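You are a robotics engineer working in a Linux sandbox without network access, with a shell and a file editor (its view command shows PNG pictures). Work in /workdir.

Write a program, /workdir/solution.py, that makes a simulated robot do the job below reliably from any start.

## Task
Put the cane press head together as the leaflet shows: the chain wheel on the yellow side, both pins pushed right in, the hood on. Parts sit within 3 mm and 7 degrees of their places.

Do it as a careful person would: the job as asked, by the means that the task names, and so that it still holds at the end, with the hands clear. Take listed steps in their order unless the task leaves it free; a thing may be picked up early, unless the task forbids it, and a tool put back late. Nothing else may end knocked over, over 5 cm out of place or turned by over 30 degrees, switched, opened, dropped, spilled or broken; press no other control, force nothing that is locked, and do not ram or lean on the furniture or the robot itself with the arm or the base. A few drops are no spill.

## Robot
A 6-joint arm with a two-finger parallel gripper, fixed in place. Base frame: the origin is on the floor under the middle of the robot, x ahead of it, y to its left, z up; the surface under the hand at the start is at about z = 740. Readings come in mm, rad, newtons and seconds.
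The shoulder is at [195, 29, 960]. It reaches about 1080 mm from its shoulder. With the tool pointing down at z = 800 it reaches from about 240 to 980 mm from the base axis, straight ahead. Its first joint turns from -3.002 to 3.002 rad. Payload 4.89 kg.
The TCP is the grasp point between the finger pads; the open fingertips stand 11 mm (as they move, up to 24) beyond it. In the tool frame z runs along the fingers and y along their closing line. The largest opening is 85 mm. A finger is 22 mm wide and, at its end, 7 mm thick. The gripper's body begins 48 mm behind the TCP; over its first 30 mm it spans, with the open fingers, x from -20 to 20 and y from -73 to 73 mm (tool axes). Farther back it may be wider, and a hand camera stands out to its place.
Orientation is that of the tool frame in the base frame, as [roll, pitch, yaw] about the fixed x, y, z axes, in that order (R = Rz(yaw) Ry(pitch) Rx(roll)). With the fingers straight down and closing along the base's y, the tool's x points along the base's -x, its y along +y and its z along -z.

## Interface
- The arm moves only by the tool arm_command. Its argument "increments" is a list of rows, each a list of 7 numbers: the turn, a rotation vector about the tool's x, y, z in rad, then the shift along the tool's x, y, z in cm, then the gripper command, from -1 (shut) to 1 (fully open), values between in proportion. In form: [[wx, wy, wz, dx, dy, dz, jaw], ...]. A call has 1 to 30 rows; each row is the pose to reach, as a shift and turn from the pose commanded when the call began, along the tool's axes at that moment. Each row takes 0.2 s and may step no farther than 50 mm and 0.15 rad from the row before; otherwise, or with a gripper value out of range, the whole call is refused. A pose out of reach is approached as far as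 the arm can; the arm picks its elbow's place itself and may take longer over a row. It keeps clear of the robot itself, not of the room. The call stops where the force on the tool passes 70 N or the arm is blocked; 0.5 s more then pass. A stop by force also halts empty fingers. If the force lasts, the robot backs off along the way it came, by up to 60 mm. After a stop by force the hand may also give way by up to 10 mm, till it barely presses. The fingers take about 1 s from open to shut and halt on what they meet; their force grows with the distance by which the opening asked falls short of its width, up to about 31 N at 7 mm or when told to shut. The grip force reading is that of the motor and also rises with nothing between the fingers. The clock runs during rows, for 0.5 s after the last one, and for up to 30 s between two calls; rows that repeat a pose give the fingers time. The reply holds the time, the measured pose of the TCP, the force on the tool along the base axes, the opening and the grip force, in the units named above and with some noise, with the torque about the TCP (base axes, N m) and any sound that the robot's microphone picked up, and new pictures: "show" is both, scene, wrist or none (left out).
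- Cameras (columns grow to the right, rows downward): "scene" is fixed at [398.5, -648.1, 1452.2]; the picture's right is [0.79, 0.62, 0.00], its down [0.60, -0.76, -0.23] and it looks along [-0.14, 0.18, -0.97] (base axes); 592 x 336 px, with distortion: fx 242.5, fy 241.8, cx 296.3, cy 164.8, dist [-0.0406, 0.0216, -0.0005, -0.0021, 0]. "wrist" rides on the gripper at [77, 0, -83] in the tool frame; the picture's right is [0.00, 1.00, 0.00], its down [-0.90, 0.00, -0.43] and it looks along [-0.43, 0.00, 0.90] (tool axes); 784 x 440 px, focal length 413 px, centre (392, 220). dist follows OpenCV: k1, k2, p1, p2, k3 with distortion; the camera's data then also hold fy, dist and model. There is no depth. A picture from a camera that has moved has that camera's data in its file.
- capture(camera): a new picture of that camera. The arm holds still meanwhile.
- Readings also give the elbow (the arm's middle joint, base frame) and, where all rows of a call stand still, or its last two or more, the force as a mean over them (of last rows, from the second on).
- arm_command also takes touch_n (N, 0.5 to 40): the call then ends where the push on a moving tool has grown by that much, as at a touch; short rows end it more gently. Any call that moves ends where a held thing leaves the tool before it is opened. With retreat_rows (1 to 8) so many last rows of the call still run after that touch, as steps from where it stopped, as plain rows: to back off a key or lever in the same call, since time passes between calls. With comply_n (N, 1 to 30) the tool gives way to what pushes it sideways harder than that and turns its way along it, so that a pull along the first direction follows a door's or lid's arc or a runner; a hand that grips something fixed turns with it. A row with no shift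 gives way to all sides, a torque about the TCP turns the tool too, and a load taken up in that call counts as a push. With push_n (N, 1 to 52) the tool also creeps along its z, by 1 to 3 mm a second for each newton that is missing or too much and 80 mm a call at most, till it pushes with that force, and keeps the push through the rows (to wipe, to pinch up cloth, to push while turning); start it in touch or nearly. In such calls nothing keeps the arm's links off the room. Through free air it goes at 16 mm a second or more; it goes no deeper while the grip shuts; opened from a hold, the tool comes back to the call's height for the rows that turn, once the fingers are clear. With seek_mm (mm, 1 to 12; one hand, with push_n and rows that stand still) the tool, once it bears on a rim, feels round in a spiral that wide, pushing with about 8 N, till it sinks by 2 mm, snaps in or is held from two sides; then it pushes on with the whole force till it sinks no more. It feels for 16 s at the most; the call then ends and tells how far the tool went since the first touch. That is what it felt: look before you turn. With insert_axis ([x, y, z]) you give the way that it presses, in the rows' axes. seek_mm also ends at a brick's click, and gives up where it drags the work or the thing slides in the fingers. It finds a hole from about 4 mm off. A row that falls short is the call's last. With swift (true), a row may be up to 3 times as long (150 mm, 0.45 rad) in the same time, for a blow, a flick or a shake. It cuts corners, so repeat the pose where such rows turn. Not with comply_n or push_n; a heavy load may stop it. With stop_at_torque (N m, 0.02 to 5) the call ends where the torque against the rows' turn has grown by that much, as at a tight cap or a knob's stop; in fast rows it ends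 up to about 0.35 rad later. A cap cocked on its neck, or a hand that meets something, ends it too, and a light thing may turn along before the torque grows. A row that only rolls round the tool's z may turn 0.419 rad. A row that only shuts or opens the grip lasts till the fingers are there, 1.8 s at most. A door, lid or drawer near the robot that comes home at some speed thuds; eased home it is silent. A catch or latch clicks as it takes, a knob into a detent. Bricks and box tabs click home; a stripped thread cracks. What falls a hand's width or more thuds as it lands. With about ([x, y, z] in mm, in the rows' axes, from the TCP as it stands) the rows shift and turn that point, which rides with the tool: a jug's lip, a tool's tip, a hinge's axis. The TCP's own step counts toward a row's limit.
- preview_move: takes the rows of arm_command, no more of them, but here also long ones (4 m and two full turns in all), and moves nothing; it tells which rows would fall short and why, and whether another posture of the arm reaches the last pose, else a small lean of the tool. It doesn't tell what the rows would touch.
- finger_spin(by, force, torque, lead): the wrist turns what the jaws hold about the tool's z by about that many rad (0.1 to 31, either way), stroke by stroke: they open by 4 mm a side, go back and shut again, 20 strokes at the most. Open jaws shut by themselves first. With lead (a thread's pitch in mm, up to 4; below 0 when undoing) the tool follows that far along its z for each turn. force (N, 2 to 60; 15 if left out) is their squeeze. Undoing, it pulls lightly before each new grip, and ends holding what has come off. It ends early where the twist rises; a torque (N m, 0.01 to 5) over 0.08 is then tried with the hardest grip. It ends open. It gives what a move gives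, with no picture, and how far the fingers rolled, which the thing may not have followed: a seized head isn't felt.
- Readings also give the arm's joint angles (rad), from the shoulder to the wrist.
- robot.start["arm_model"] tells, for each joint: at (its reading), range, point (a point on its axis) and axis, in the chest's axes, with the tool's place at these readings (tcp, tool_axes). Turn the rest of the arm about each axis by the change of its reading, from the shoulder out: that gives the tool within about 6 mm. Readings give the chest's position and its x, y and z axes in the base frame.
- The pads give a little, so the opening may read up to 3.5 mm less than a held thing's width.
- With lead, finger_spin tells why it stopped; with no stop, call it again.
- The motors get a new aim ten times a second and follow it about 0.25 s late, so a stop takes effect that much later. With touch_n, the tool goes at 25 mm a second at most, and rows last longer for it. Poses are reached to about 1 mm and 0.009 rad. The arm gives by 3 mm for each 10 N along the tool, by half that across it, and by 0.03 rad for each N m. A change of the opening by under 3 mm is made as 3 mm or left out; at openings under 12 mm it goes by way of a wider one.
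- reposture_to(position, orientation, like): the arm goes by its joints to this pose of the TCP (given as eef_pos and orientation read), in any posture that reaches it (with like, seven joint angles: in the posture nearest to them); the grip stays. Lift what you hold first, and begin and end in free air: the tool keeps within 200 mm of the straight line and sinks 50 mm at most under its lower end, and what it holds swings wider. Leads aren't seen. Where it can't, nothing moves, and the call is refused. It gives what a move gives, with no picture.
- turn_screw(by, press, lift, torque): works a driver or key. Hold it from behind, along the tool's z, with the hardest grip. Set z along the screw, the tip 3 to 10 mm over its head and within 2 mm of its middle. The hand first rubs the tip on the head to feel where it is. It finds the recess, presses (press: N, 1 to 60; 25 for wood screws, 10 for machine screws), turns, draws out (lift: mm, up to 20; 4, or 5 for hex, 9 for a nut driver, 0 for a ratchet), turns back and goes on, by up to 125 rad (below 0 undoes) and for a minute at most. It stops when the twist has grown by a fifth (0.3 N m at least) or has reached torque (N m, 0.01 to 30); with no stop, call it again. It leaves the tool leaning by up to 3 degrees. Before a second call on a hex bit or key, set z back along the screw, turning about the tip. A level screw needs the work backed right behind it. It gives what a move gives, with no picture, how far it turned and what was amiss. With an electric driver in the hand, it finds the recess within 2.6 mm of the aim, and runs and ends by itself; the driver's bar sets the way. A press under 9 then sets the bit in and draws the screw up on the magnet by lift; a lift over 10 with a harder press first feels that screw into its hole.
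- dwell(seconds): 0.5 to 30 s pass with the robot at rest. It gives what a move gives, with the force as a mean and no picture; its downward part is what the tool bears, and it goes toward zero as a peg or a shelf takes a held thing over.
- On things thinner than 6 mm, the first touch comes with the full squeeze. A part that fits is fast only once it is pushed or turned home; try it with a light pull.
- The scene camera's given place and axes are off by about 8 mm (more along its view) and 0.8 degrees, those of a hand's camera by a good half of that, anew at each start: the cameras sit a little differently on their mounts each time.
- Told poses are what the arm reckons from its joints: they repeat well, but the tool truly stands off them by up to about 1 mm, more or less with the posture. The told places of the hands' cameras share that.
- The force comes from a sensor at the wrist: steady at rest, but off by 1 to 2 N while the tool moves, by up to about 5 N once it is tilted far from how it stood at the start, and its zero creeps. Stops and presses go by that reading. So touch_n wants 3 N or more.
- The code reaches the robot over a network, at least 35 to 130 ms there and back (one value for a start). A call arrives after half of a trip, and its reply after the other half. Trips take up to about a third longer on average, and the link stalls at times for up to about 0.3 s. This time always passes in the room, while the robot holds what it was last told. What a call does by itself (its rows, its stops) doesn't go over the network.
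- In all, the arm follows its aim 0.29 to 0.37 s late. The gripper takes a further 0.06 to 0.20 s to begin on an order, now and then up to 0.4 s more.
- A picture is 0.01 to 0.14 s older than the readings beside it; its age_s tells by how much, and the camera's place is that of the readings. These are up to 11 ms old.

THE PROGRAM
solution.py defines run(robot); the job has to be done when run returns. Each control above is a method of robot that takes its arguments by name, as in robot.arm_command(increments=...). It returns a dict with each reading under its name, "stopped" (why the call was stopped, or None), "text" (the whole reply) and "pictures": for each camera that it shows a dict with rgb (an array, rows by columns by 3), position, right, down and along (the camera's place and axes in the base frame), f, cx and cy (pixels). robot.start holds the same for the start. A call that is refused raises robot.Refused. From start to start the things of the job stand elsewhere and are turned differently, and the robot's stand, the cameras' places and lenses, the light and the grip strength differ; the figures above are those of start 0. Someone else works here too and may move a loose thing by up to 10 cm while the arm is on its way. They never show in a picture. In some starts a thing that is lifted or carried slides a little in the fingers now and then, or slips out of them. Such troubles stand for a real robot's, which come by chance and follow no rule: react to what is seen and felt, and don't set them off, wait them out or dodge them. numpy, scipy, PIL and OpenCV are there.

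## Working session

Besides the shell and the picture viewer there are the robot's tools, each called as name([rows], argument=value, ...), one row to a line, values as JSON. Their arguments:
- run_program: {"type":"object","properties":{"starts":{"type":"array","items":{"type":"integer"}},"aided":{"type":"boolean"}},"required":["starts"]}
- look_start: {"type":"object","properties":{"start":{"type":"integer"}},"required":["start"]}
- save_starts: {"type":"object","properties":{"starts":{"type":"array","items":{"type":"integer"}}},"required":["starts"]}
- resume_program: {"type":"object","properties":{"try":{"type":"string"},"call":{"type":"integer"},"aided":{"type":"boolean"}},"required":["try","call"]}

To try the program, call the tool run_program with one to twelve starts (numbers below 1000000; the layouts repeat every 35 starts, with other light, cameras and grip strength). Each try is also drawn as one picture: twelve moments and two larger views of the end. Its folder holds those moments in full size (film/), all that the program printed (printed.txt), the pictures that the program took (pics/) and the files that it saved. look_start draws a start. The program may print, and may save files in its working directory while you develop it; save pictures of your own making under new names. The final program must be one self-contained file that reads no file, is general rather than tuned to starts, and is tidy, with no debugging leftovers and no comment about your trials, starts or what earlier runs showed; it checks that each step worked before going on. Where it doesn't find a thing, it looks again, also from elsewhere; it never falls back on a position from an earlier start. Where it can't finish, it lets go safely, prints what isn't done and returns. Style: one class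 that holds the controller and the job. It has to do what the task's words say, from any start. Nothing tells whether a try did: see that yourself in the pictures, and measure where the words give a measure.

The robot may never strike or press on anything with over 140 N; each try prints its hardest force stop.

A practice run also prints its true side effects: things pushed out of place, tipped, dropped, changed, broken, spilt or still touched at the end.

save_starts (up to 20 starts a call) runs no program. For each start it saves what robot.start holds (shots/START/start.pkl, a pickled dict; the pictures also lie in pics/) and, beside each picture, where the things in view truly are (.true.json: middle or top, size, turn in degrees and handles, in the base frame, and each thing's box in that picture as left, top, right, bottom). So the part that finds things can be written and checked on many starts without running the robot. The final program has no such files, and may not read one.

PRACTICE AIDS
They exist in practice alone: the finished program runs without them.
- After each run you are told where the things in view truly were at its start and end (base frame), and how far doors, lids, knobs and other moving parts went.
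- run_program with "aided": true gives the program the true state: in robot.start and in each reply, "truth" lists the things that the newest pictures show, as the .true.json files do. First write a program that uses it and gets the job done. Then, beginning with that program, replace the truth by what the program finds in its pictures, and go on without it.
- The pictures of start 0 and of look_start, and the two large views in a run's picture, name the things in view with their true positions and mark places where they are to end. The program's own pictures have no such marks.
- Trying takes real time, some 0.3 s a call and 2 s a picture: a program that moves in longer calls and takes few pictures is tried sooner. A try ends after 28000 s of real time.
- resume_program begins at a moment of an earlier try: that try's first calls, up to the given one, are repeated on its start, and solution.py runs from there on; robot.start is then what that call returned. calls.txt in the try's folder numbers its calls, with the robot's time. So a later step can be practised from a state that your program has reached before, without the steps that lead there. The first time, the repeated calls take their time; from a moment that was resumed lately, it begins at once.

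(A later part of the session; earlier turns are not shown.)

```bash
cd /workdir && wc -l src/*.py && cat src/a_geometry.py src/b_models.py
```

```text
  207 src/a_geometry.py
  198 src/b_models.py
   82 src/c_pictures.py
  234 src/d_arm.py
  219 src/e_vision.py
  129 src/f_plan.py
  125 src/g_stock.py
  171 src/h_job.py
 1365 total
"""Assembles the cane press head in the leaflet's order.

Everything is measured with the hand camera: colour masks propose where a part lies, and the edges of
its model, fitted to several pictures, give its pose. Lengths are in mm; poses are 4 x 4 matrices.
"""
import itertools
from functools import lru_cache
from types import SimpleNamespace as Record

import cv2
import numpy as np
from scipy.spatial import ConvexHull, cKDTree
from scipy.spatial.transform import Rotation

X, Y, Z = np.eye(3)
DEGREES = np.r_[1, 1, 1, np.radians([1, 1, 1])]  # turns a twist in mm and degrees into mm and rad
FIXTURE_SIZE = 200.0  # things with a longer diagonal stand level on the table
TABLE_GUESS = 740.0
TABLE_TINT = (-0.29, 0.15)  # log red/green and log blue/green of the table in white light
LINK_RADIUS = 60.0
TRAVEL_ROOM = 20.0
WORK_ROOM = 2.0
BACK_OFF = 45.0  # how far the hand stands back from a grip, along the fingers
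LIFT = 30.0  # how far a part is lifted straight up
HOVER = 10.0  # how far from the mouth of its guides a part waits for the last look
RELEASE = 9.0  # how far the fingers open to let go
MOST_LEAN = 62.0
TOUCH = 6.0  # N
FAINT, DOUBTFUL, CONVINCING = 0.15, 0.25, 0.4  # merits of a fit
STILL_THERE, FRAME_SUPPORT, WELL_SEEN = 0.2, 0.3, 0.5  # shares of a model's edges that are found
FRAME_VIEWS = (330, 0, 75), (310, 35, 0), (290, -15, 0), (330, 0, -75)  # range, slant, roll
SURVEY_PLACES = (270, 110), (270, -120), (-20, -140), (-220, -120), (-400, -120), (-400, 110), (-220, 110), (-20, 110)
SURVEY_SHIFTS = (0, 0, 0), (90, -50, 30), (-90, 50, -30)  # each new survey looks from elsewhere
SLIDES = [np.array([x, 0, z, 0, tilt, 0]) for x, z, tilt in ((0, 0, 0), (0, 5, 0), (4, 0, 0), (-4, 0, 0), (0, 0, 12), (0, 0, -12), (0, 10, 0))]
ASIDES = (0, 0), (0, 0), (0, 2), (0, -2), (2, 0), (-2, 0)
MOST_SETBACKS = 4


# ---------------------------------------------------------------------------------------------- poses

def unit(v):
    v = np.asarray(v, float)
    return v / np.maximum(np.linalg.norm(v, axis=-1, keepdims=True), 1e-12)


def pose(place=(0, 0, 0), axes=None):
    T = np.eye(4)
    T[:3, 3] = place
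    if axes is not None:
        T[:3, :3] = axes
    return T


def shift(x=0.0, y=0.0, z=0.0):
    return pose((x, y, z))


def twist(v):
    """The pose made of a shift and a rotation vector."""
    return pose(v[:3], cv2.Rodrigues(np.array(v[3:], float))[0])


def untwist(T):
    return np.r_[T[:3, 3], Rotation.from_matrix(T[:3, :3]).as_rotvec()]


def turn(axis, degrees):
    return twist(np.r_[0, 0, 0, np.radians(degrees) * np.asarray(axis, float)])


def inv(T):
    return pose(-T[:3, :3].T @ T[:3, 3], T[:3, :3].T)


def apply(T, points):
    return np.asarray(points, float) @ T[:3, :3].T + T[:3, 3]


def moved(T, by):
    return pose(by) @ T


def nudged(T, v):
    """The pose shifted, and turned about its own place, along the base's axes."""
    return pose(T[:3, 3] + v[:3], twist(v)[:3, :3] @ T[:3, :3])


def distinct(poses, kind, count, degrees):
    """The first so many poses that differ from each other in attitude."""
    kept, taken = [], np.zeros((1, 3, 3))
    for T in poses:
        if len(kept) < count and (taken * T[:3, :3]).sum((1, 2)).max() < 1 + 2 * np.cos(np.radians(degrees)):
            kept.append(T)
            taken = np.concatenate([taken, (T @ kind.symmetry)[:, :3, :3]])
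    return kept


def gap(A, B):
    """Distance and angle (degrees) between two poses."""
    cosine = (np.trace(A[:3, :3].T @ B[:3, :3]) - 1) / 2
    return np.linalg.norm(A[:3, 3] - B[:3, 3]), np.degrees(np.arccos(np.clip(cosine, -1, 1)))


def lean(T):
    """Angle (degrees) between the tool's z and straight down."""
    return np.degrees(np.arccos(np.clip(-T[..., 2, 2], -1, 1)))


def tool_pose(place, closing, approach):
    return pose(place, np.c_[np.cross(closing, approach), closing, approach])


# --------------------------------------------------------------------------------------------- solids

def box(x0, x1, y0, y1, z0, z1):
    return np.array(list(itertools.product((x0, x1), (y0, y1), (z0, z1))), float)


def lathe(profile, n=20):
    """Corners of a round body about x, from (x, radius) pairs."""
    a = (np.arange(n) + 0.5) * 2 * np.pi / n
    return np.vstack([np.c_[np.full(n, x), r * np.cos(a), r * np.sin(a)] for x, r in profile])


def plate(a, b, radius, z0, z1):
    """Corners of a level plate with half sides a and b and rounded corners."""
    t = np.linspace(0, np.pi / 2, 4)
    quarter = np.c_[a - radius * (1 - np.cos(t)), b - radius * (1 - np.sin(t))]
    return np.vstack([np.c_[quarter * (i, j), np.full(len(t), z)] for i in (1, -1) for j in (1, -1) for z in (z0, z1)])


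def mirrored(piece, *axes):
    pieces = [piece]
    for axis in axes:
        pieces += [p * (1 - 2 * axis) for p in pieces]
    return pieces


def solid(pieces, spacing=None):
    """A union of convex pieces; with a spacing, also sample points on the edges that can be seen."""
    hulls = [ConvexHull(p) for p in pieces]
    planes = [h.equations[np.unique(h.equations.round(4) + 0.0, axis=0, return_index=True)[1]] for h in hulls]
    corners = np.vstack(pieces)
    body = Record(pieces=pieces, hulls=hulls, corners=corners, low=corners.min(0), high=corners.max(0),
                  planes=np.vstack(planes), first=np.cumsum([0] + [len(p) for p in planes[:-1]]))
    if spacing:
        sample_edges(body, spacing)
    return body


def sample_edges(body, spacing):
    rows = []
    for hull in body.hulls:
        for face, others in enumerate(hull.neighbors):
            for k, other in enumerate(others):
                n1, n2 = hull.equations[face, :3], hull.equations[other, :3]
                if face < other and n1 @ n2 < 0.9999:
                    a, b = hull.points[np.delete(hull.simplices[face], k)]
                    n = max(1, round(np.linalg.norm(b - a) / spacing))
                    rows += [(a + (b - a) * (i + 0.5) / n, (b - a) / n, n1, n2) for i in range(n)]
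    point, step, n1, n2 = np.array(rows).transpose(1, 0, 2)
    # How much of a small ring round an edge lies in the body tells a crease from a flush joint.
    t = (np.arange(48)[:, None] + 0.3) * np.pi / 24
    ring = point[:, None] + 0.05 * (np.cos(t) * n1[:, None] + np.sin(t) * np.cross(unit(step), n1)[:, None])
    filled = (distance(body, ring.reshape(-1, 3)) < 1e-6).reshape(len(point), -1).mean(1)
    crease = np.abs(filled - 0.5) > 0.1
    keep = (filled < 0.9) & (crease | ((n1 * n2).sum(1) > 0.8))
    keep &= np.isin(np.arange(len(point)), np.unique(point.round(2), axis=0, return_index=True)[1])
    body.point, body.step, body.n1, body.n2, body.crease = (v[keep] for v in (point, step, n1, n2, crease))


def skin(body, spacing):
    """Points spread over the body's surface."""
    points = []
    for hull in body.hulls:
        for a, b, c in hull.points[hull.simplices]:
            n = int(max(np.linalg.norm([b - a, c - a, c - b], axis=1)) / spacing) + 1
            i, j = np.nonzero(np.add.outer(np.arange(n + 1), np.arange(n + 1)) <= n)
            points.append(a + np.outer(i / n, b - a) + np.outer(j / n, c - a))
    points = np.vstack([body.corners] + points)
    points = points[np.unique((points / spacing).round(), axis=0, return_index=True)[1]]
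    return points[distance(body, points) > -1]


def distance(body, points):
    """A lower bound of each point's distance from the body; negative inside."""
    return np.maximum.reduceat(body.planes[:, :3] @ points.T + body.planes[:, 3:], body.first).min(0)


def hides(body, points, eye, grow):
    """Whether the body, grown by so much, stands between each point and the eye."""
    height = body.planes[:, :3] @ points.T + body.planes[:, 3:] - grow
    rate = body.planes[:, :3] @ (eye - points).T
    entering = rate < -1e-9
    t = -height / np.where(entering, rate, np.maximum(rate, 1e-9))
    enter = np.maximum.reduceat(np.where(entering, t, 0), body.first)
    leave = np.minimum.reduceat(np.where(entering, 1, t), body.first)
    return (np.maximum(enter, 0) < np.minimum(leave, 1)).any(0)


def visible_edges(body, eye):
    """Indices of the edge samples that show from the eye."""
    ray = eye - body.point
    front1, front2 = (ray * body.n1).sum(1) > 0, (ray * body.n2).sum(1) > 0
    index = np.flatnonzero((body.crease & front1) | (front1 != front2))
    return index[~hides(body, body.point[index], eye, -0.08)]


# --------------------------------------------------------------------------------------------- models
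# The frame's origin is on the table under its middle, with x towards the yellow cheek and y away from
# the lettering. Parts have their origin in the middle, pins in their head; rollers and pins lie along x.

CHEEK, POST_FACE, POST_TOP, SLOT_FLOOR, HOLE_HEIGHT = 60.0, 30.0, 166.0, 38.0, 142.8
BOARD_TOP = 10.0
LETTERING = box(-48, 48, -60, -38, 12, 12)
PIN_SHOULDER, PIN_TIP = 8.5, 77.5


def frame_pieces():
    post = np.vstack([box(52, 68, 13, POST_FACE, 12, POST_TOP - 4), box(56, 64, 17, 26, POST_TOP - 1, POST_TOP)])
    base = np.vstack([plate(99.6, 61.6, 3, 0, 11.4), box(-69, 69, -34, 34, 0, 12)])
    return ([base] + mirrored(post, X, Y) + mirrored(box(52, 68, -13, 13, 12, SLOT_FLOOR), X)
            + mirrored(box(-30, 30, 30, 33, 12, 15.5), Y))


def bearing_pieces(height, top_groove, bottom_groove):
    h, r = height / 2, 7.5
    arc = [(r * np.cos(a), r * np.sin(a)) for a in np.linspace(0, np.pi, 7)]
    strips = [np.array([(x, y, z) for x in (-12.8, 12.8) for y, depth in pair
                        for z in (depth * bottom_groove - h, h - depth * top_groove)]) for pair in zip(arc, arc[1:])]
    return strips + mirrored(box(-12.8, 12.8, r, 12.2, -h, h), Y) + mirrored(box(8.8, 12.8, 12.2, 17, -h, h), X, Y)


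def pan_pieces():
    corner = plate(44, 28, 5, -10, 10)
    return ([plate(44, 28, 5, -10, -8)] + mirrored(box(-39, 39, 26.3, 28, -10, 10), Y)
            + mirrored(box(42.3, 44, -23, 23, -10, 10), X)
            + mirrored(np.vstack([corner[(corner[:, :2] > 0).all(1)], box(39, 39, 26.3, 26.3, -10, 10),
                                  box(42.3, 42.3, 23, 23, -10, 10)]), X, Y))


def roller_pieces(chain_wheel):
    pieces = [lathe([(-46, 18), (-44, 20), (44, 20), (46, 18)], 24), lathe([(-77, 7), (77, 7)], 16)]
    return pieces + [lathe([(77, 20), (81.5, 20)], 24)] * chain_wheel


def pin_pieces():
    return [lathe([(-8.5, 8), (-6.5, 10), (PIN_SHOULDER, 10)]),
            lathe([(PIN_SHOULDER, 3), (PIN_TIP - 5, 3), (PIN_TIP, 0.6)], 12)]


def hood_pieces():
    knob = [lathe([(-1.5, 9.5), (2, 13), (16, 13), (19, 10)]), lathe([(-7.5, 6), (-1.5, 6)], 12)]
    return [plate(72.5, 34.5, 2.5, -19, -7.5)] + [apply(turn(Y, -90), p) for p in knob]


def leaflet_pieces():
    return [np.vstack([box(-210, 210, -96, 96, 0, 0), box(-210, 210, 56, 58, 265, 265)])]


def fingertip(opening):
    """How far the fingertips stand beyond the TCP: the fingers swing on links."""
    return np.sqrt(56.6 ** 2 - (opening / 2 - 5.4) ** 2) - 31.8


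@lru_cache(maxsize=None)
def hand(opening):
    """The gripper and its cameras in the tool frame, with points on them for collision checks."""
    h, tip = opening / 2, fingertip(opening)
    finger = [box(-11, 11, h, h + 7.5, tip - 38, tip), box(-8, 8, h + 7, h + 13.5, tip - 40, tip - 5),
              np.vstack([box(-19.5, 19.5, h + 1, h + 14, tip - 50, tip - 39), box(-19.5, 19.5, 7, 19, -85, -75)]),
              np.vstack([box(-19.5, 19.5, h + 7, h + 30, tip - 54, tip - 41), box(-19.5, 19.5, 40, 62 + h / 5, -95, -72)])]
    palm = np.vstack([box(-19, 19, -21, 21, -50, -48), box(-19, 19, -43, 43, -100, -72)])
    base = apply(turn(Y, 90), lathe([(96, 38), (200, 40)], 12))
    camera = apply(shift(83, 0, -104) @ turn(Y, -25.5), box(-14, 14, -14, 14, -14, 14))
    stalk = np.vstack([box(36, 38, -6, 6, -134, -120), box(70, 72, -6, 6, -118, -104)])
    gripper = [p for piece in finger for p in mirrored(piece, Y)] + [palm]
    body = solid(gripper)
    body.skin = skin(solid(gripper + [base, camera, stalk, box(-57, -30, -21, 21, -130, -84)]), 6.0)
    return body


def grips(tip, closing, down, width, leans=(0,), cost=0.0, sides=(1, -1)):
    """Grips with the fingertips' middle at a point of the part, leaning about the closing line."""
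    approaches = [apply(turn(closing, angle), down) for angle in leans]
    return [Record(pose=tool_pose(tip - approach * fingertip(width), closing * side, approach), width=width, cost=cost)
            for approach in approaches for side in sides]


def bearing_grips(height):
    half, found = np.array([12.8, 17, height / 2]), []
    for end, (overlap, cost) in itertools.product((Z, -Z), ((12, 0), (8.5, 0.5))):
        found += grips(end * (half[2] - overlap), X, -end, 25.6, (0, 8, -8, 16, -16, 25, -25, 35, -35), cost)
    for (closing, cost), angle, less in itertools.product(((X, 1), (Y, 1), (Z, 2)), np.arange(0, 360, 7.5), (0, 5)):
        approach = apply(turn(closing, angle), np.roll(closing, 1))
        spare = half - 3.5 - 11 * np.abs(np.cross(closing, approach))
        depth = min(4, *(spare[k] / abs(approach[k]) for k in range(3) if abs(approach[k]) > 0.3)) - less
        found += grips(approach * depth, closing, approach, 2 * half @ closing, cost=cost + max(0, 1 - depth) / 4)
    return found


def pan_grips():
    leans, found = (0, 10, -10, 20, -20, 30, -30, 40, -40), []
    for x, (z, cost) in itertools.product((0, 8, -8, 11, -11, 25, -25), ((-2, 0), (2, 0.6))):
        found += grips(np.array([x, 0, z]), Y, -Z, 56, leans if abs(x) in (0, 25) else (0, 4, -4), cost + abs(x) / 50)
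    for wall in (43.2 * X, -43.2 * X, 27.2 * Y, -27.2 * Y):
        found += grips(wall + Z, unit(wall), -Z, 1.7, leans, 3)
    return found


def roller_grips():
    found = []
    for spin, (depth, cost) in itertools.product(range(-40, 41, 10), ((12, 0), (8, 0.5), (5, 1.2))):
        across, down = apply(turn(X, spin), [Y, -Z])
        for x in (9, -9, 11, -11):
            found += grips(x * X + depth * down, across, down, 40, cost=cost + abs(x) / 30, sides=[-np.sign(x)])
        found += grips(depth * down, across, down, 40, cost=cost)
        for x in (0, 22, -22) if depth == 5 else ():
            found += grips(x * X + depth * down, across, down, 40, (10, -10, 20, -20, 30, -30, 45, -45), cost + abs(x) / 15)
    return found


def pin_grips():
    found = []
    for spin, (depth, cost) in itertools.product((0, 15, -15, 30, -30), ((9, 0), (5.5, 0.6))):
        across, down = apply(turn(X, spin), [Y, -Z])
        for angle in (0, -12, -24, -36, 15):
            approach = apply(turn(across, angle), down)
            tip = approach * depth + X * (PIN_SHOULDER - 2.5 - 11 * np.cos(np.radians(angle)) - depth * max(0, approach[0]))
            found += grips(tip, across, approach, 20, cost=cost + (angle > 0), sides=(1,))
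    return found


def hood_grips():
    return [grip for yaw, angle in itertools.product(range(0, 180, 30), (0, 12, -12, 24, -24, 36, -36))
            for grip in grips(Z * (11 * np.sin(np.radians(abs(angle))) - 2), apply(turn(Z, yaw), X), -Z, 26, (angle,),
                              np.sin(np.radians(yaw)) / 2)]


def make_kind(name, pieces, patches, spacing, symmetry=(), **traits):
    """A kind of thing.

    patches: convex pieces and their colours; symmetry: turns that leave it the same; rests and tilts: how it
    may lie; lifts: how high a stand may hold it; spins: whether it is round about x; slide: how far it may
    run down its guides when let go.
    """
    body = solid(pieces, spacing)
    kind = Record(name=name, body=body, patches=patches, symmetry=np.array([np.eye(4), *symmetry]), grips=[],
                  skin=skin(body, max(4.0, spacing)), size=float(np.linalg.norm(body.high - body.low)),
                  rests=[np.eye(4)], tilts=[np.eye(4)], lifts=(0,), spins=False, slide=0, stand=None)
    vars(kind).update(traits)
    return kind


def tilts(degrees):
    return [np.eye(4)] + [turn(axis, degrees) for axis in (X, -X, Y, -Y)]


def bearing_kind(name, colour, height, top_groove, bottom_groove):
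    symmetry = [turn(Z, 180)] + [turn(X, 180), turn(Y, 180)] * (top_groove == bottom_groove)
    patch = box(-12.3, 12.3, -16, 16, 0.5 - height / 2, height / 2 - 0.5)
    return make_kind(name, bearing_pieces(height, top_groove, bottom_groove), [(colour, patch)], 2.5, symmetry,
                     rests=[np.eye(4), turn(X, 90), turn(Y, 90), turn(X, 180)], tilts=tilts(22),
                     grips=bearing_grips(height), slide=60)


def make_kinds():
    half = [turn(Z, 180)]
    frame, drive, pin, hood, leaflet = frame_pieces(), roller_pieces(True), pin_pieces(), hood_pieces(), leaflet_pieces()
    posts = [("yellow" if post[0, 0] > 0 else "green", post) for post in frame[1:5]]
    board = box(-130, 130, -150, 150, 0, BOARD_TOP)
    steel = [("pale", piece) for piece in drive[:2]]
    roller_stand = make_kind("stand", mirrored(box(52, 68, -16, 16, -28, 0), X), [], 8)
    pin_stand = make_kind("stand", [box(11.5, 21, -10, 10, -19, 1), box(61, 72, -10, 10, -19, 1)], [], 8)
    roller = dict(lifts=(0, 8), spins=True, grips=roller_grips(), stand=roller_stand)
    kinds = [make_kind("frame", frame, [("green", frame[0])] + posts, 5),
             make_kind("leaflet", leaflet, [("paper", leaflet[0])], 14),
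             make_kind("board", [board], [("wood", board)], 12, half),
             make_kind("hood", hood, [("pale", plate(72.5, 34.5, 2.5, -8, -7.5)), ("dark", hood[1])], 4, half,
                       tilts=tilts(10), grips=hood_grips()),
             make_kind("drive roller", drive, steel + [("dark", drive[2])], 4, **roller),
             make_kind("plain roller", drive[:2], steel, 4, half, **roller),
             make_kind("pan", pan_pieces(), [("pale", plate(44, 28, 5, 9, 10))], 4, half, tilts=tilts(11), grips=pan_grips()),
             make_kind("pin", pin, [("red", pin[0]), ("pale", pin[1])], 3, tilts=[np.eye(4), turn(Y, 6)], lifts=(0, 9),
                       spins=True, grips=pin_grips(), stand=pin_stand),
             bearing_kind("nylon bearing", "pale", 42, 1, 1),
             bearing_kind("cap bearing", "dark", 36, 0, 1),
             bearing_kind("bronze bearing", "bronze", 22, 1, 0)]
    return {kind.name: kind for kind in kinds}


def leaflet_steps():
    """The parts in the leaflet's order, each with its seat in the frame and the way in which it goes in."""
    def step(name, seat, way=-Z):
        return Record(name=name, seat=seat, way=way, done=False)

    def one(name, height):
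        return [step(name, shift(z=height))]

    def pair(name, height):
        return [step(name, shift(x, 0, height)) for x in (CHEEK, -CHEEK)]

    pins = [step("pin", shift(x, -POST_FACE - PIN_SHOULDER, HOLE_HEIGHT) @ turn(Z, 90), Y) for x in (CHEEK, -CHEEK)]
    return (one("pan", 23) + pair("bronze bearing", 49) + one("drive roller", 59.5) + pair("nylon bearing", 81)
            + one("plain roller", 101.5) + pair("cap bearing", 120) + pins + one("hood", 177))
```

```bash
cd /workdir && cat src/c_pictures.py src/d_arm.py
```

```text
# ------------------------------------------------------------------------------------------- pictures

def told_camera(picture):
    axes = np.c_[picture["right"], picture["down"], picture["along"]]
    return pose(picture["position"], Rotation.from_matrix(axes).as_matrix())


def pixels(view, points):
    return view.centre + view.f * points[..., :2] / np.maximum(points[..., 2:], 1.0)


def sample(image, uv):
    return cv2.remap(image, uv.astype(np.float32), None, cv2.INTER_LINEAR)


def outline(view, points):
    """The picture's polygon for a convex piece given in camera axes, in sixteenths of a pixel."""
    front = points[:, 2] > 10
    if not front.all():
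        a, b = points[front][:, None], points[~front][None]
        points = np.vstack([points[front], (a + (b - a) * (a[..., 2:] - 10) / (a[..., 2:] - b[..., 2:])).reshape(-1, 3)])
    return cv2.convexHull((16 * pixels(view, points)).astype(np.int32)) if len(points) else np.full((1, 1, 2), -99)


def draw(view, pieces, M, margin=0):
    """The mask of convex pieces that stand at M in camera axes."""
    mask = np.zeros(view.rgb.shape[:2], np.uint8)
    for piece in pieces:
        cv2.fillConvexPoly(mask, outline(view, apply(M, piece)).astype(np.int32), 1, shift=4)
    return cv2.dilate(mask, np.ones((2 * margin + 1,) * 2, np.uint8)) > 0


def sum_inside(image, polygon):
    low = np.maximum(polygon.min((0, 1)) // 16, 0)
    high = np.maximum(polygon.max((0, 1)) // 16 + 2, 0)
    crop = image[low[1]:high[1], low[0]:high[0]]
    if not crop.size:
        return 0.0
    mask = cv2.fillConvexPoly(np.zeros(crop.shape, np.uint8), (polygon - 16 * low).astype(np.int32), 1, shift=4)
    return cv2.mean(crop, mask)[0] * cv2.countNonZero(mask)


def colour_masks(rgb, table_tint):
    """How well each pixel matches each colour, from -1 to 1. The table serves as the colour reference."""
    log = np.log(cv2.GaussianBlur(rgb, (0, 0), 0.8) + 4)
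    u = log[..., 0] - log[..., 1] - table_tint[0] + TABLE_TINT[0]
    v = log[..., 2] - log[..., 1] - table_tint[1] + TABLE_TINT[1]
    on_table = np.hypot(u - TABLE_TINT[0], v - TABLE_TINT[1]) < 0.1
    light = log[..., 1] - (np.percentile(log[..., 1][on_table], 60) if on_table.mean() > 0.02 else 5.0)

    def every(*margins):
        return np.clip(np.minimum.reduce(margins), -1, 1).astype(np.float32)

    grey = every((u + 0.15) / 0.04, (0.12 - u) / 0.04, (v + 0.19 - 0.1 * np.clip(light, -0.4, 0.3)) / 0.04, (0.12 - v) / 0.04)
    olive = every((u + 0.2) / 0.05, (0.08 - u) / 0.04, (0.08 - v) / 0.05, (-0.5 - light) / 0.1)
    masks = dict(
        table=every((-0.16 - u) / 0.04, (v - 0.05) / 0.04),
        wood=every(u / 0.03, (0.42 - u) / 0.06, (-0.16 - v) / 0.04, (v + 0.75) / 0.1),
        green=every((-0.13 - u) / 0.06, (-0.1 - v) / 0.06),
        yellow=every(u / 0.06, (0.38 - u) / 0.06, (-0.65 - v) / 0.12),
        red=every((u - 0.42) / 0.1, (v + 0.55) / 0.1),
        paper=grey,
        pale=np.minimum(grey, np.clip((light + 0.55) / 0.15, -0.3, 1)),
        dark=np.maximum(every(grey, (-0.3 - light) / 0.12), every((-1.0 - light) / 0.2, (v + 0.5) / 0.1)),
        bronze=np.maximum(every((u - 0.1) / 0.05, (-0.47 + 0.1 * np.clip(light, -0.6, 0.4) - v) / 0.07), np.minimum(olive, 0.2)))
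    return {colour: cv2.medianBlur(mask.astype(np.float32), 5) for colour, mask in masks.items()}


def find_edges(view, uv, normal, reach):
    """Offset along each normal to the best edge within reach (pixels), and how clear that edge is (0 to 1)."""
    s = np.arange(-reach - 1, reach + 1.01, 0.5)
    line = uv[:, None] + normal[:, None] * s[:, None]
    along = normal[:, None, ::-1] * (1, -1)
    profile = sum(sample(view.smooth, line + k * along) for k in (-1.2, 0, 1.2)) / 3
    slope = np.linalg.norm(profile[:, 2:] - profile[:, :-2], axis=2)
    before, here, after = slope[:, :-2], slope[:, 1:-1], slope[:, 2:]
    clear = np.clip((here - 1.2) / (0.07 * profile[:, 2:-2].mean(2) + 2), 0, 4) * ((here >= before) & (here >= after))
    k = np.arange(len(uv)), (np.sqrt(clear) * np.exp(-(s[2:-2] / reach) ** 2)).argmax(1)
    fraction = (before[k] - after[k]) / np.minimum(before[k] - 2 * here[k] + after[k], -1e-6)
    return s[2:-2][k[1]] + 0.25 * np.clip(fraction, -1, 1), np.minimum(clear[k], 1)

class CanePress:
    """The robot's controller, its picture of the table, and the job."""

    def __init__(self, robot):
        self.robot = robot
        self.reply = robot.start
        self.aim = self.measured()
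        self.opening = 85.0
        self.arm = self.read_arm(robot.start)
        self.mount = inv(self.aim) @ told_camera(robot.start["pictures"]["wrist"])
        self.mount_error = np.eye(4)
        self.table_z = TABLE_GUESS
        self.table_tint = TABLE_TINT
        self.table_edge = None
        self.kinds = make_kinds()
        self.frame = None
        self.things = []
        self.held = None
        self.way_out = None
        self.steps = leaflet_steps()
        self.surveys = 0

    # ------------------------------------------------------------------------------------ kinematics

    @staticmethod
    def read_arm(start):
        model = start["arm_model"]
        chest = pose(start["chest position"], np.transpose(start["chest axes"]))
        used = np.flatnonzero(np.linalg.norm(model["axis"], axis=1) > 0.5)
        tool = pose(model["tcp"], Rotation.from_matrix(np.transpose(model["tool_axes"])).as_matrix())
        return Record(at=np.array(model["at"])[used], range=np.array(model["range"])[used], tool=chest @ tool,
                      point=apply(chest, model["point"])[used], axis=unit(model["axis"] @ chest[:3, :3].T)[used])

    def forward(self, q):
        """Tool poses, joint places and joint axes for rows of joint angles."""
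        T = np.tile(np.eye(4), (len(q), 1, 1))
        points, axes = np.zeros((2, len(q), 6, 3))
        for j, (point, axis) in enumerate(zip(self.arm.point, self.arm.axis)):
            points[:, j], axes[:, j] = T[:, :3, :3] @ point + T[:, :3, 3], T[:, :3, :3] @ axis
            joint = np.tile(np.eye(4), (len(q), 1, 1))
            joint[:, :3, :3] = Rotation.from_rotvec(np.outer(q[:, j] - self.arm.at[j], axis)).as_matrix()
            joint[:, :3, 3] = point - joint[:, :3, :3] @ point
            T = T @ joint
        return T @ self.arm.tool, points, axes

    def joints(self, poses):
        """Joint angles for tool poses, elbow up, and whether each pose is reached with room to spare."""
        poses = np.reshape(poses, (-1, 4, 4))
        out = poses[:, :2, 3] - self.arm.point[0, :2]
        bearing = np.arctan2(out[:, 1], out[:, 0]) - 0.17
        q = np.tile([0.0, 0.4, 1.5, 1.9, np.pi / 2, 0.0], (len(poses), 1))
        q[:, 0], q[:, 5] = bearing, bearing - np.arctan2(-poses[:, 1, 0], -poses[:, 0, 0])
        for _ in range(14):
            T, points, axes = self.forward(q)
            twist_left = Rotation.from_matrix(poses[:, :3, :3] @ T[:, :3, :3].transpose(0, 2, 1)).as_rotvec()
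            error = np.hstack([(poses[:, :3, 3] - T[:, :3, 3]) / 400, twist_left])
            if np.abs(error).max() < 1e-5:
                break
            J = np.concatenate([np.cross(axes, T[:, None, :3, 3] - points) / 400, axes], axis=2)
            step = np.linalg.solve(J @ J.transpose(0, 2, 1) + 1e-4 * np.eye(6), J @ error[..., None])[..., 0]
            q += step / np.maximum(1, np.abs(step).max(1, keepdims=True) / 0.5)
            q[:, 2] = np.maximum(q[:, 2], 0.1)
        q[:, 5] = (q[:, 5] + np.pi) % (2 * np.pi) - np.pi
        inside = ((q > self.arm.range[:, 0] + 0.15) & (q < self.arm.range[:, 1] - 0.15)).all(1)
        return q, inside & (np.abs(error).max(1) < 2e-3) & (q[:, 2] > 0.2) & (np.sin(q[:, 4]) > 0.35)

    def reaches(self, *poses):
        return self.joints(poses)[1].all()

    def outward(self, place):
        """The level direction from the robot to a place."""
        return unit((place - self.arm.point[0]) * (1, 1, 0))

    # ------------------------------------------------------------------------------------- clearance

    def clearance(self, points, ignore=None, reach=30.0):
        """The least distance, up to reach, from the points to the table and the things on it."""
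        least = min(reach, points[:, 2].min() - self.table_z)
        bounds = box(*np.c_[points.min(0), points.max(0)].ravel())
        for thing in self.things:
            if thing is self.held or thing is ignore:
                continue
            to_thing, low, high = inv(thing.pose), thing.kind.body.low - least, thing.kind.body.high + least
            corners = apply(to_thing, bounds)
            if (corners.max(0) > low).all() and (corners.min(0) < high).all():
                local = apply(to_thing, points)
                near = ((local > low) & (local < high)).all(1)
                if near.any():
                    least = min(least, distance(thing.kind.body, local[near]).min())
            if least < 0:
                break
        return least

    def hand_room(self, T, opening, ignore=None):
        """Clearance of the hand at a pose. Small things are also tried against the fingers, point by point."""
        body = hand(round(opening))
        least = self.clearance(apply(T, body.skin), ignore, 12.0)
        for thing in self.others(ignore):
            if 0 < least and thing is not self.held and gap(thing.pose, T)[0] < 70 + thing.kind.size / 2 < 170:
                least = min(least, distance(body, apply(inv(T) @ thing.pose, thing.kind.skin)).min())
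        return least

    def arm_room(self, q):
        """Clearance of the forearm and the wrist, taken as a chain of balls."""
        _, points, axes = self.forward(np.reshape(q, (-1, 6)))
        points[:, 5] += axes[:, 5] * ((points[:, 4] - points[:, 5]) * axes[:, 5]).sum(1, keepdims=True)
        balls = np.linspace(points[:, 2:5], points[:, 3:6], 8).reshape(-1, 3)
        return self.clearance(balls, reach=LINK_RADIUS + 30) - LINK_RADIUS

    def room(self, T):
        """Clearance of the hand as it is now, with what it holds, at a pose."""
        points = hand(round(self.width())).skin
        if self.held:
            points = np.vstack([points, apply(self.held.in_hand, self.held.kind.skin)])
        return self.clearance(apply(T, points))

    # ---------------------------------------------------------------------------------------- motion

    def measured(self):
        return pose(self.reply["eef_pos"], Rotation.from_euler("xyz", self.reply["orientation"]).as_matrix())

    def width(self):
        return self.reply["opening"] if self.held else self.opening

    def follow(self, poses, **options):
        """Runs through the poses, a row each. Returns False if the arm was stopped on the way."""
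        while poses:
            rows = [untwist(inv(self.aim) @ poses[0])]
            for T in poses[1:30]:
                row = untwist(inv(self.aim) @ T)
                if np.linalg.norm(row[3:] - rows[-1][3:]) > 0.149:
                    break
                rows.append(row)
            jaw = self.opening / 42.5 - 1
            increments = [[float(v) for v in (*row[3:], *row[:3] / 10, jaw)] for row in rows]
            self.reply = self.robot.arm_command(increments=increments, **options)
            wanted, poses = poses[len(rows) - 1], poses[len(rows):]
            miss = untwist(inv(wanted) @ self.measured())
            arrived = not self.reply["stopped"] and np.linalg.norm(miss[:3]) < 8
            trust = 0 if options else 0.4 if np.linalg.norm(miss[:3]) < 1.3 else 0.9
            self.aim = wanted @ twist(miss * trust) if arrived else self.measured()
            if self.held and self.opening == 0:
                self.mind_grip()
            if not arrived:
                return False
        return True

    def mind_grip(self):
        """Keeps the held part's pose up to date, and notices when it has left the fingers."""
        self.held.pose = self.measured() @ self.held.in_hand
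        if self.reply["opening"] < self.held.width - 6 or (self.reply["stopped"] and self.reply["opening"] < 1):
            name = self.held.kind.name
            self.forget(self.held)
            self.held = None
            raise RuntimeError(f"the {name} slipped out of the fingers")

    def forget(self, thing):
        self.things = [other for other in self.things if other is not thing]

    def line(self, T, step=30.0, **options):
        """A straight move."""
        v = untwist(inv(self.aim) @ T)
        n = int(max(np.linalg.norm(v[:3]) / step, np.linalg.norm(v[3:]) / 0.1)) + 1
        return self.follow([self.aim @ twist(v * i / n) for i in range(1, n + 1)], **options)

    def creep(self, T, touch, slow_start=0.0, slow_end=0.0):
        """A straight move that ends at a touch, slowest over its first and last stretches (mm)."""
        v = untwist(inv(self.aim) @ T)
        length, done, poses = max(np.linalg.norm(v[:3]), 0.1), 0.0, []
        while done < length:
            slow = done < slow_start or done > length - slow_end - 0.01
            done = min(length, done + 1.4 if slow else min(done + 12, length - slow_end))
            poses.append(self.aim @ twist(v * done / length))
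        return self.follow(poses, touch_n=touch)

    def set_fingers(self, opening):
        self.opening = min(opening, 85.0)
        self.follow([self.aim])

    def leg(self, q0, q1):
        """Rows from one posture to another, starting and ending gently."""
        poses = self.forward(np.linspace(q0, q1, 41))[0]
        steps = np.array([gap(a, b) for a, b in zip(poses, poses[1:])])
        effort = np.r_[0, np.cumsum((steps / (47, 7.9)).max(1) + 1e-9)]
        n = int(effort[-1] + 1.1) + 1
        pace = np.cumsum(np.minimum(1, 0.45 * np.minimum(np.arange(n) + 1, n - np.arange(n))))
        share = np.interp(pace / pace[-1] * effort[-1], effort, np.linspace(0, 1, 41))
        return q0 + np.outer(share, q1 - q0)

    def raised(self, T, height):
        """The pose lifted to at least this height over the table, and drawn in as far as the arm needs."""
        T = moved(T, Z * max(0, self.table_z + height - T[2, 3]))
        options = [moved(T, -self.outward(T[:3, 3]) * d) for d in range(0, 300, 15)]
        return options[self.joints(options)[1].argmax()]

    def travel(self, T):
        """Goes to a pose by the lowest way that keeps clear of everything."""
        ends = self.room(self.aim), self.room(T)
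        best = None
        for height in (0, 130, 190, 250, 300, 350, 420):
            way = [self.aim] + [self.raised(S, height) for S in (self.aim, T) if S[2, 3] < self.table_z + height - 5] + [T]
            stops = self.joints(way)[0]
            q = np.vstack([self.leg(a, b) for a, b in zip(stops, stops[1:])])
            fine = np.vstack([(np.vstack([stops[:1], q[:-1]]) + q) / 2, q[:-1]])
            spare = self.arm_room(fine) - 10
            for S in self.forward(fine)[0]:
                wanted = min(TRAVEL_ROOM, *(end - 2 + 0.15 * gap(S, E)[0] for end, E in zip(ends, (self.aim, T))))
                spare = min(spare, self.room(S) - wanted)
                if best and spare < best[0]:
                    break
            if best is None or spare > best[0]:
                best = spare, q
            if spare >= 0:
                break
        if best[0] < -10:
            raise RuntimeError("no clear way for the arm")
        if not self.follow(list(self.forward(best[1])[0][:-1]) + [T, T]):
            raise RuntimeError("the arm was stopped on its way")

    def viewpoint(self, target, range_, slant=0.0, roll=0.0):
        """A tool pose from which the camera looks at the target, leaning outwards at least by slant."""
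        out = self.outward(target)
        side = np.cross(Z, out)
        options = []
        for extra, further in itertools.product(range(0, 45, 7), (0, 60)):
            T = turn(side, -slant - extra) @ tool_pose((0, 0, 0), side, -Z) @ turn(Z, roll)
            camera = T @ self.mount
            options.append(moved(T, target - camera[:3, 2] * (range_ + further) - camera[:3, 3]))
        for T, q, reached in zip(options, *self.joints(options)):
            if reached and self.room(T) > TRAVEL_ROOM and self.arm_room(q) > TRAVEL_ROOM:
                return T
        return None
```

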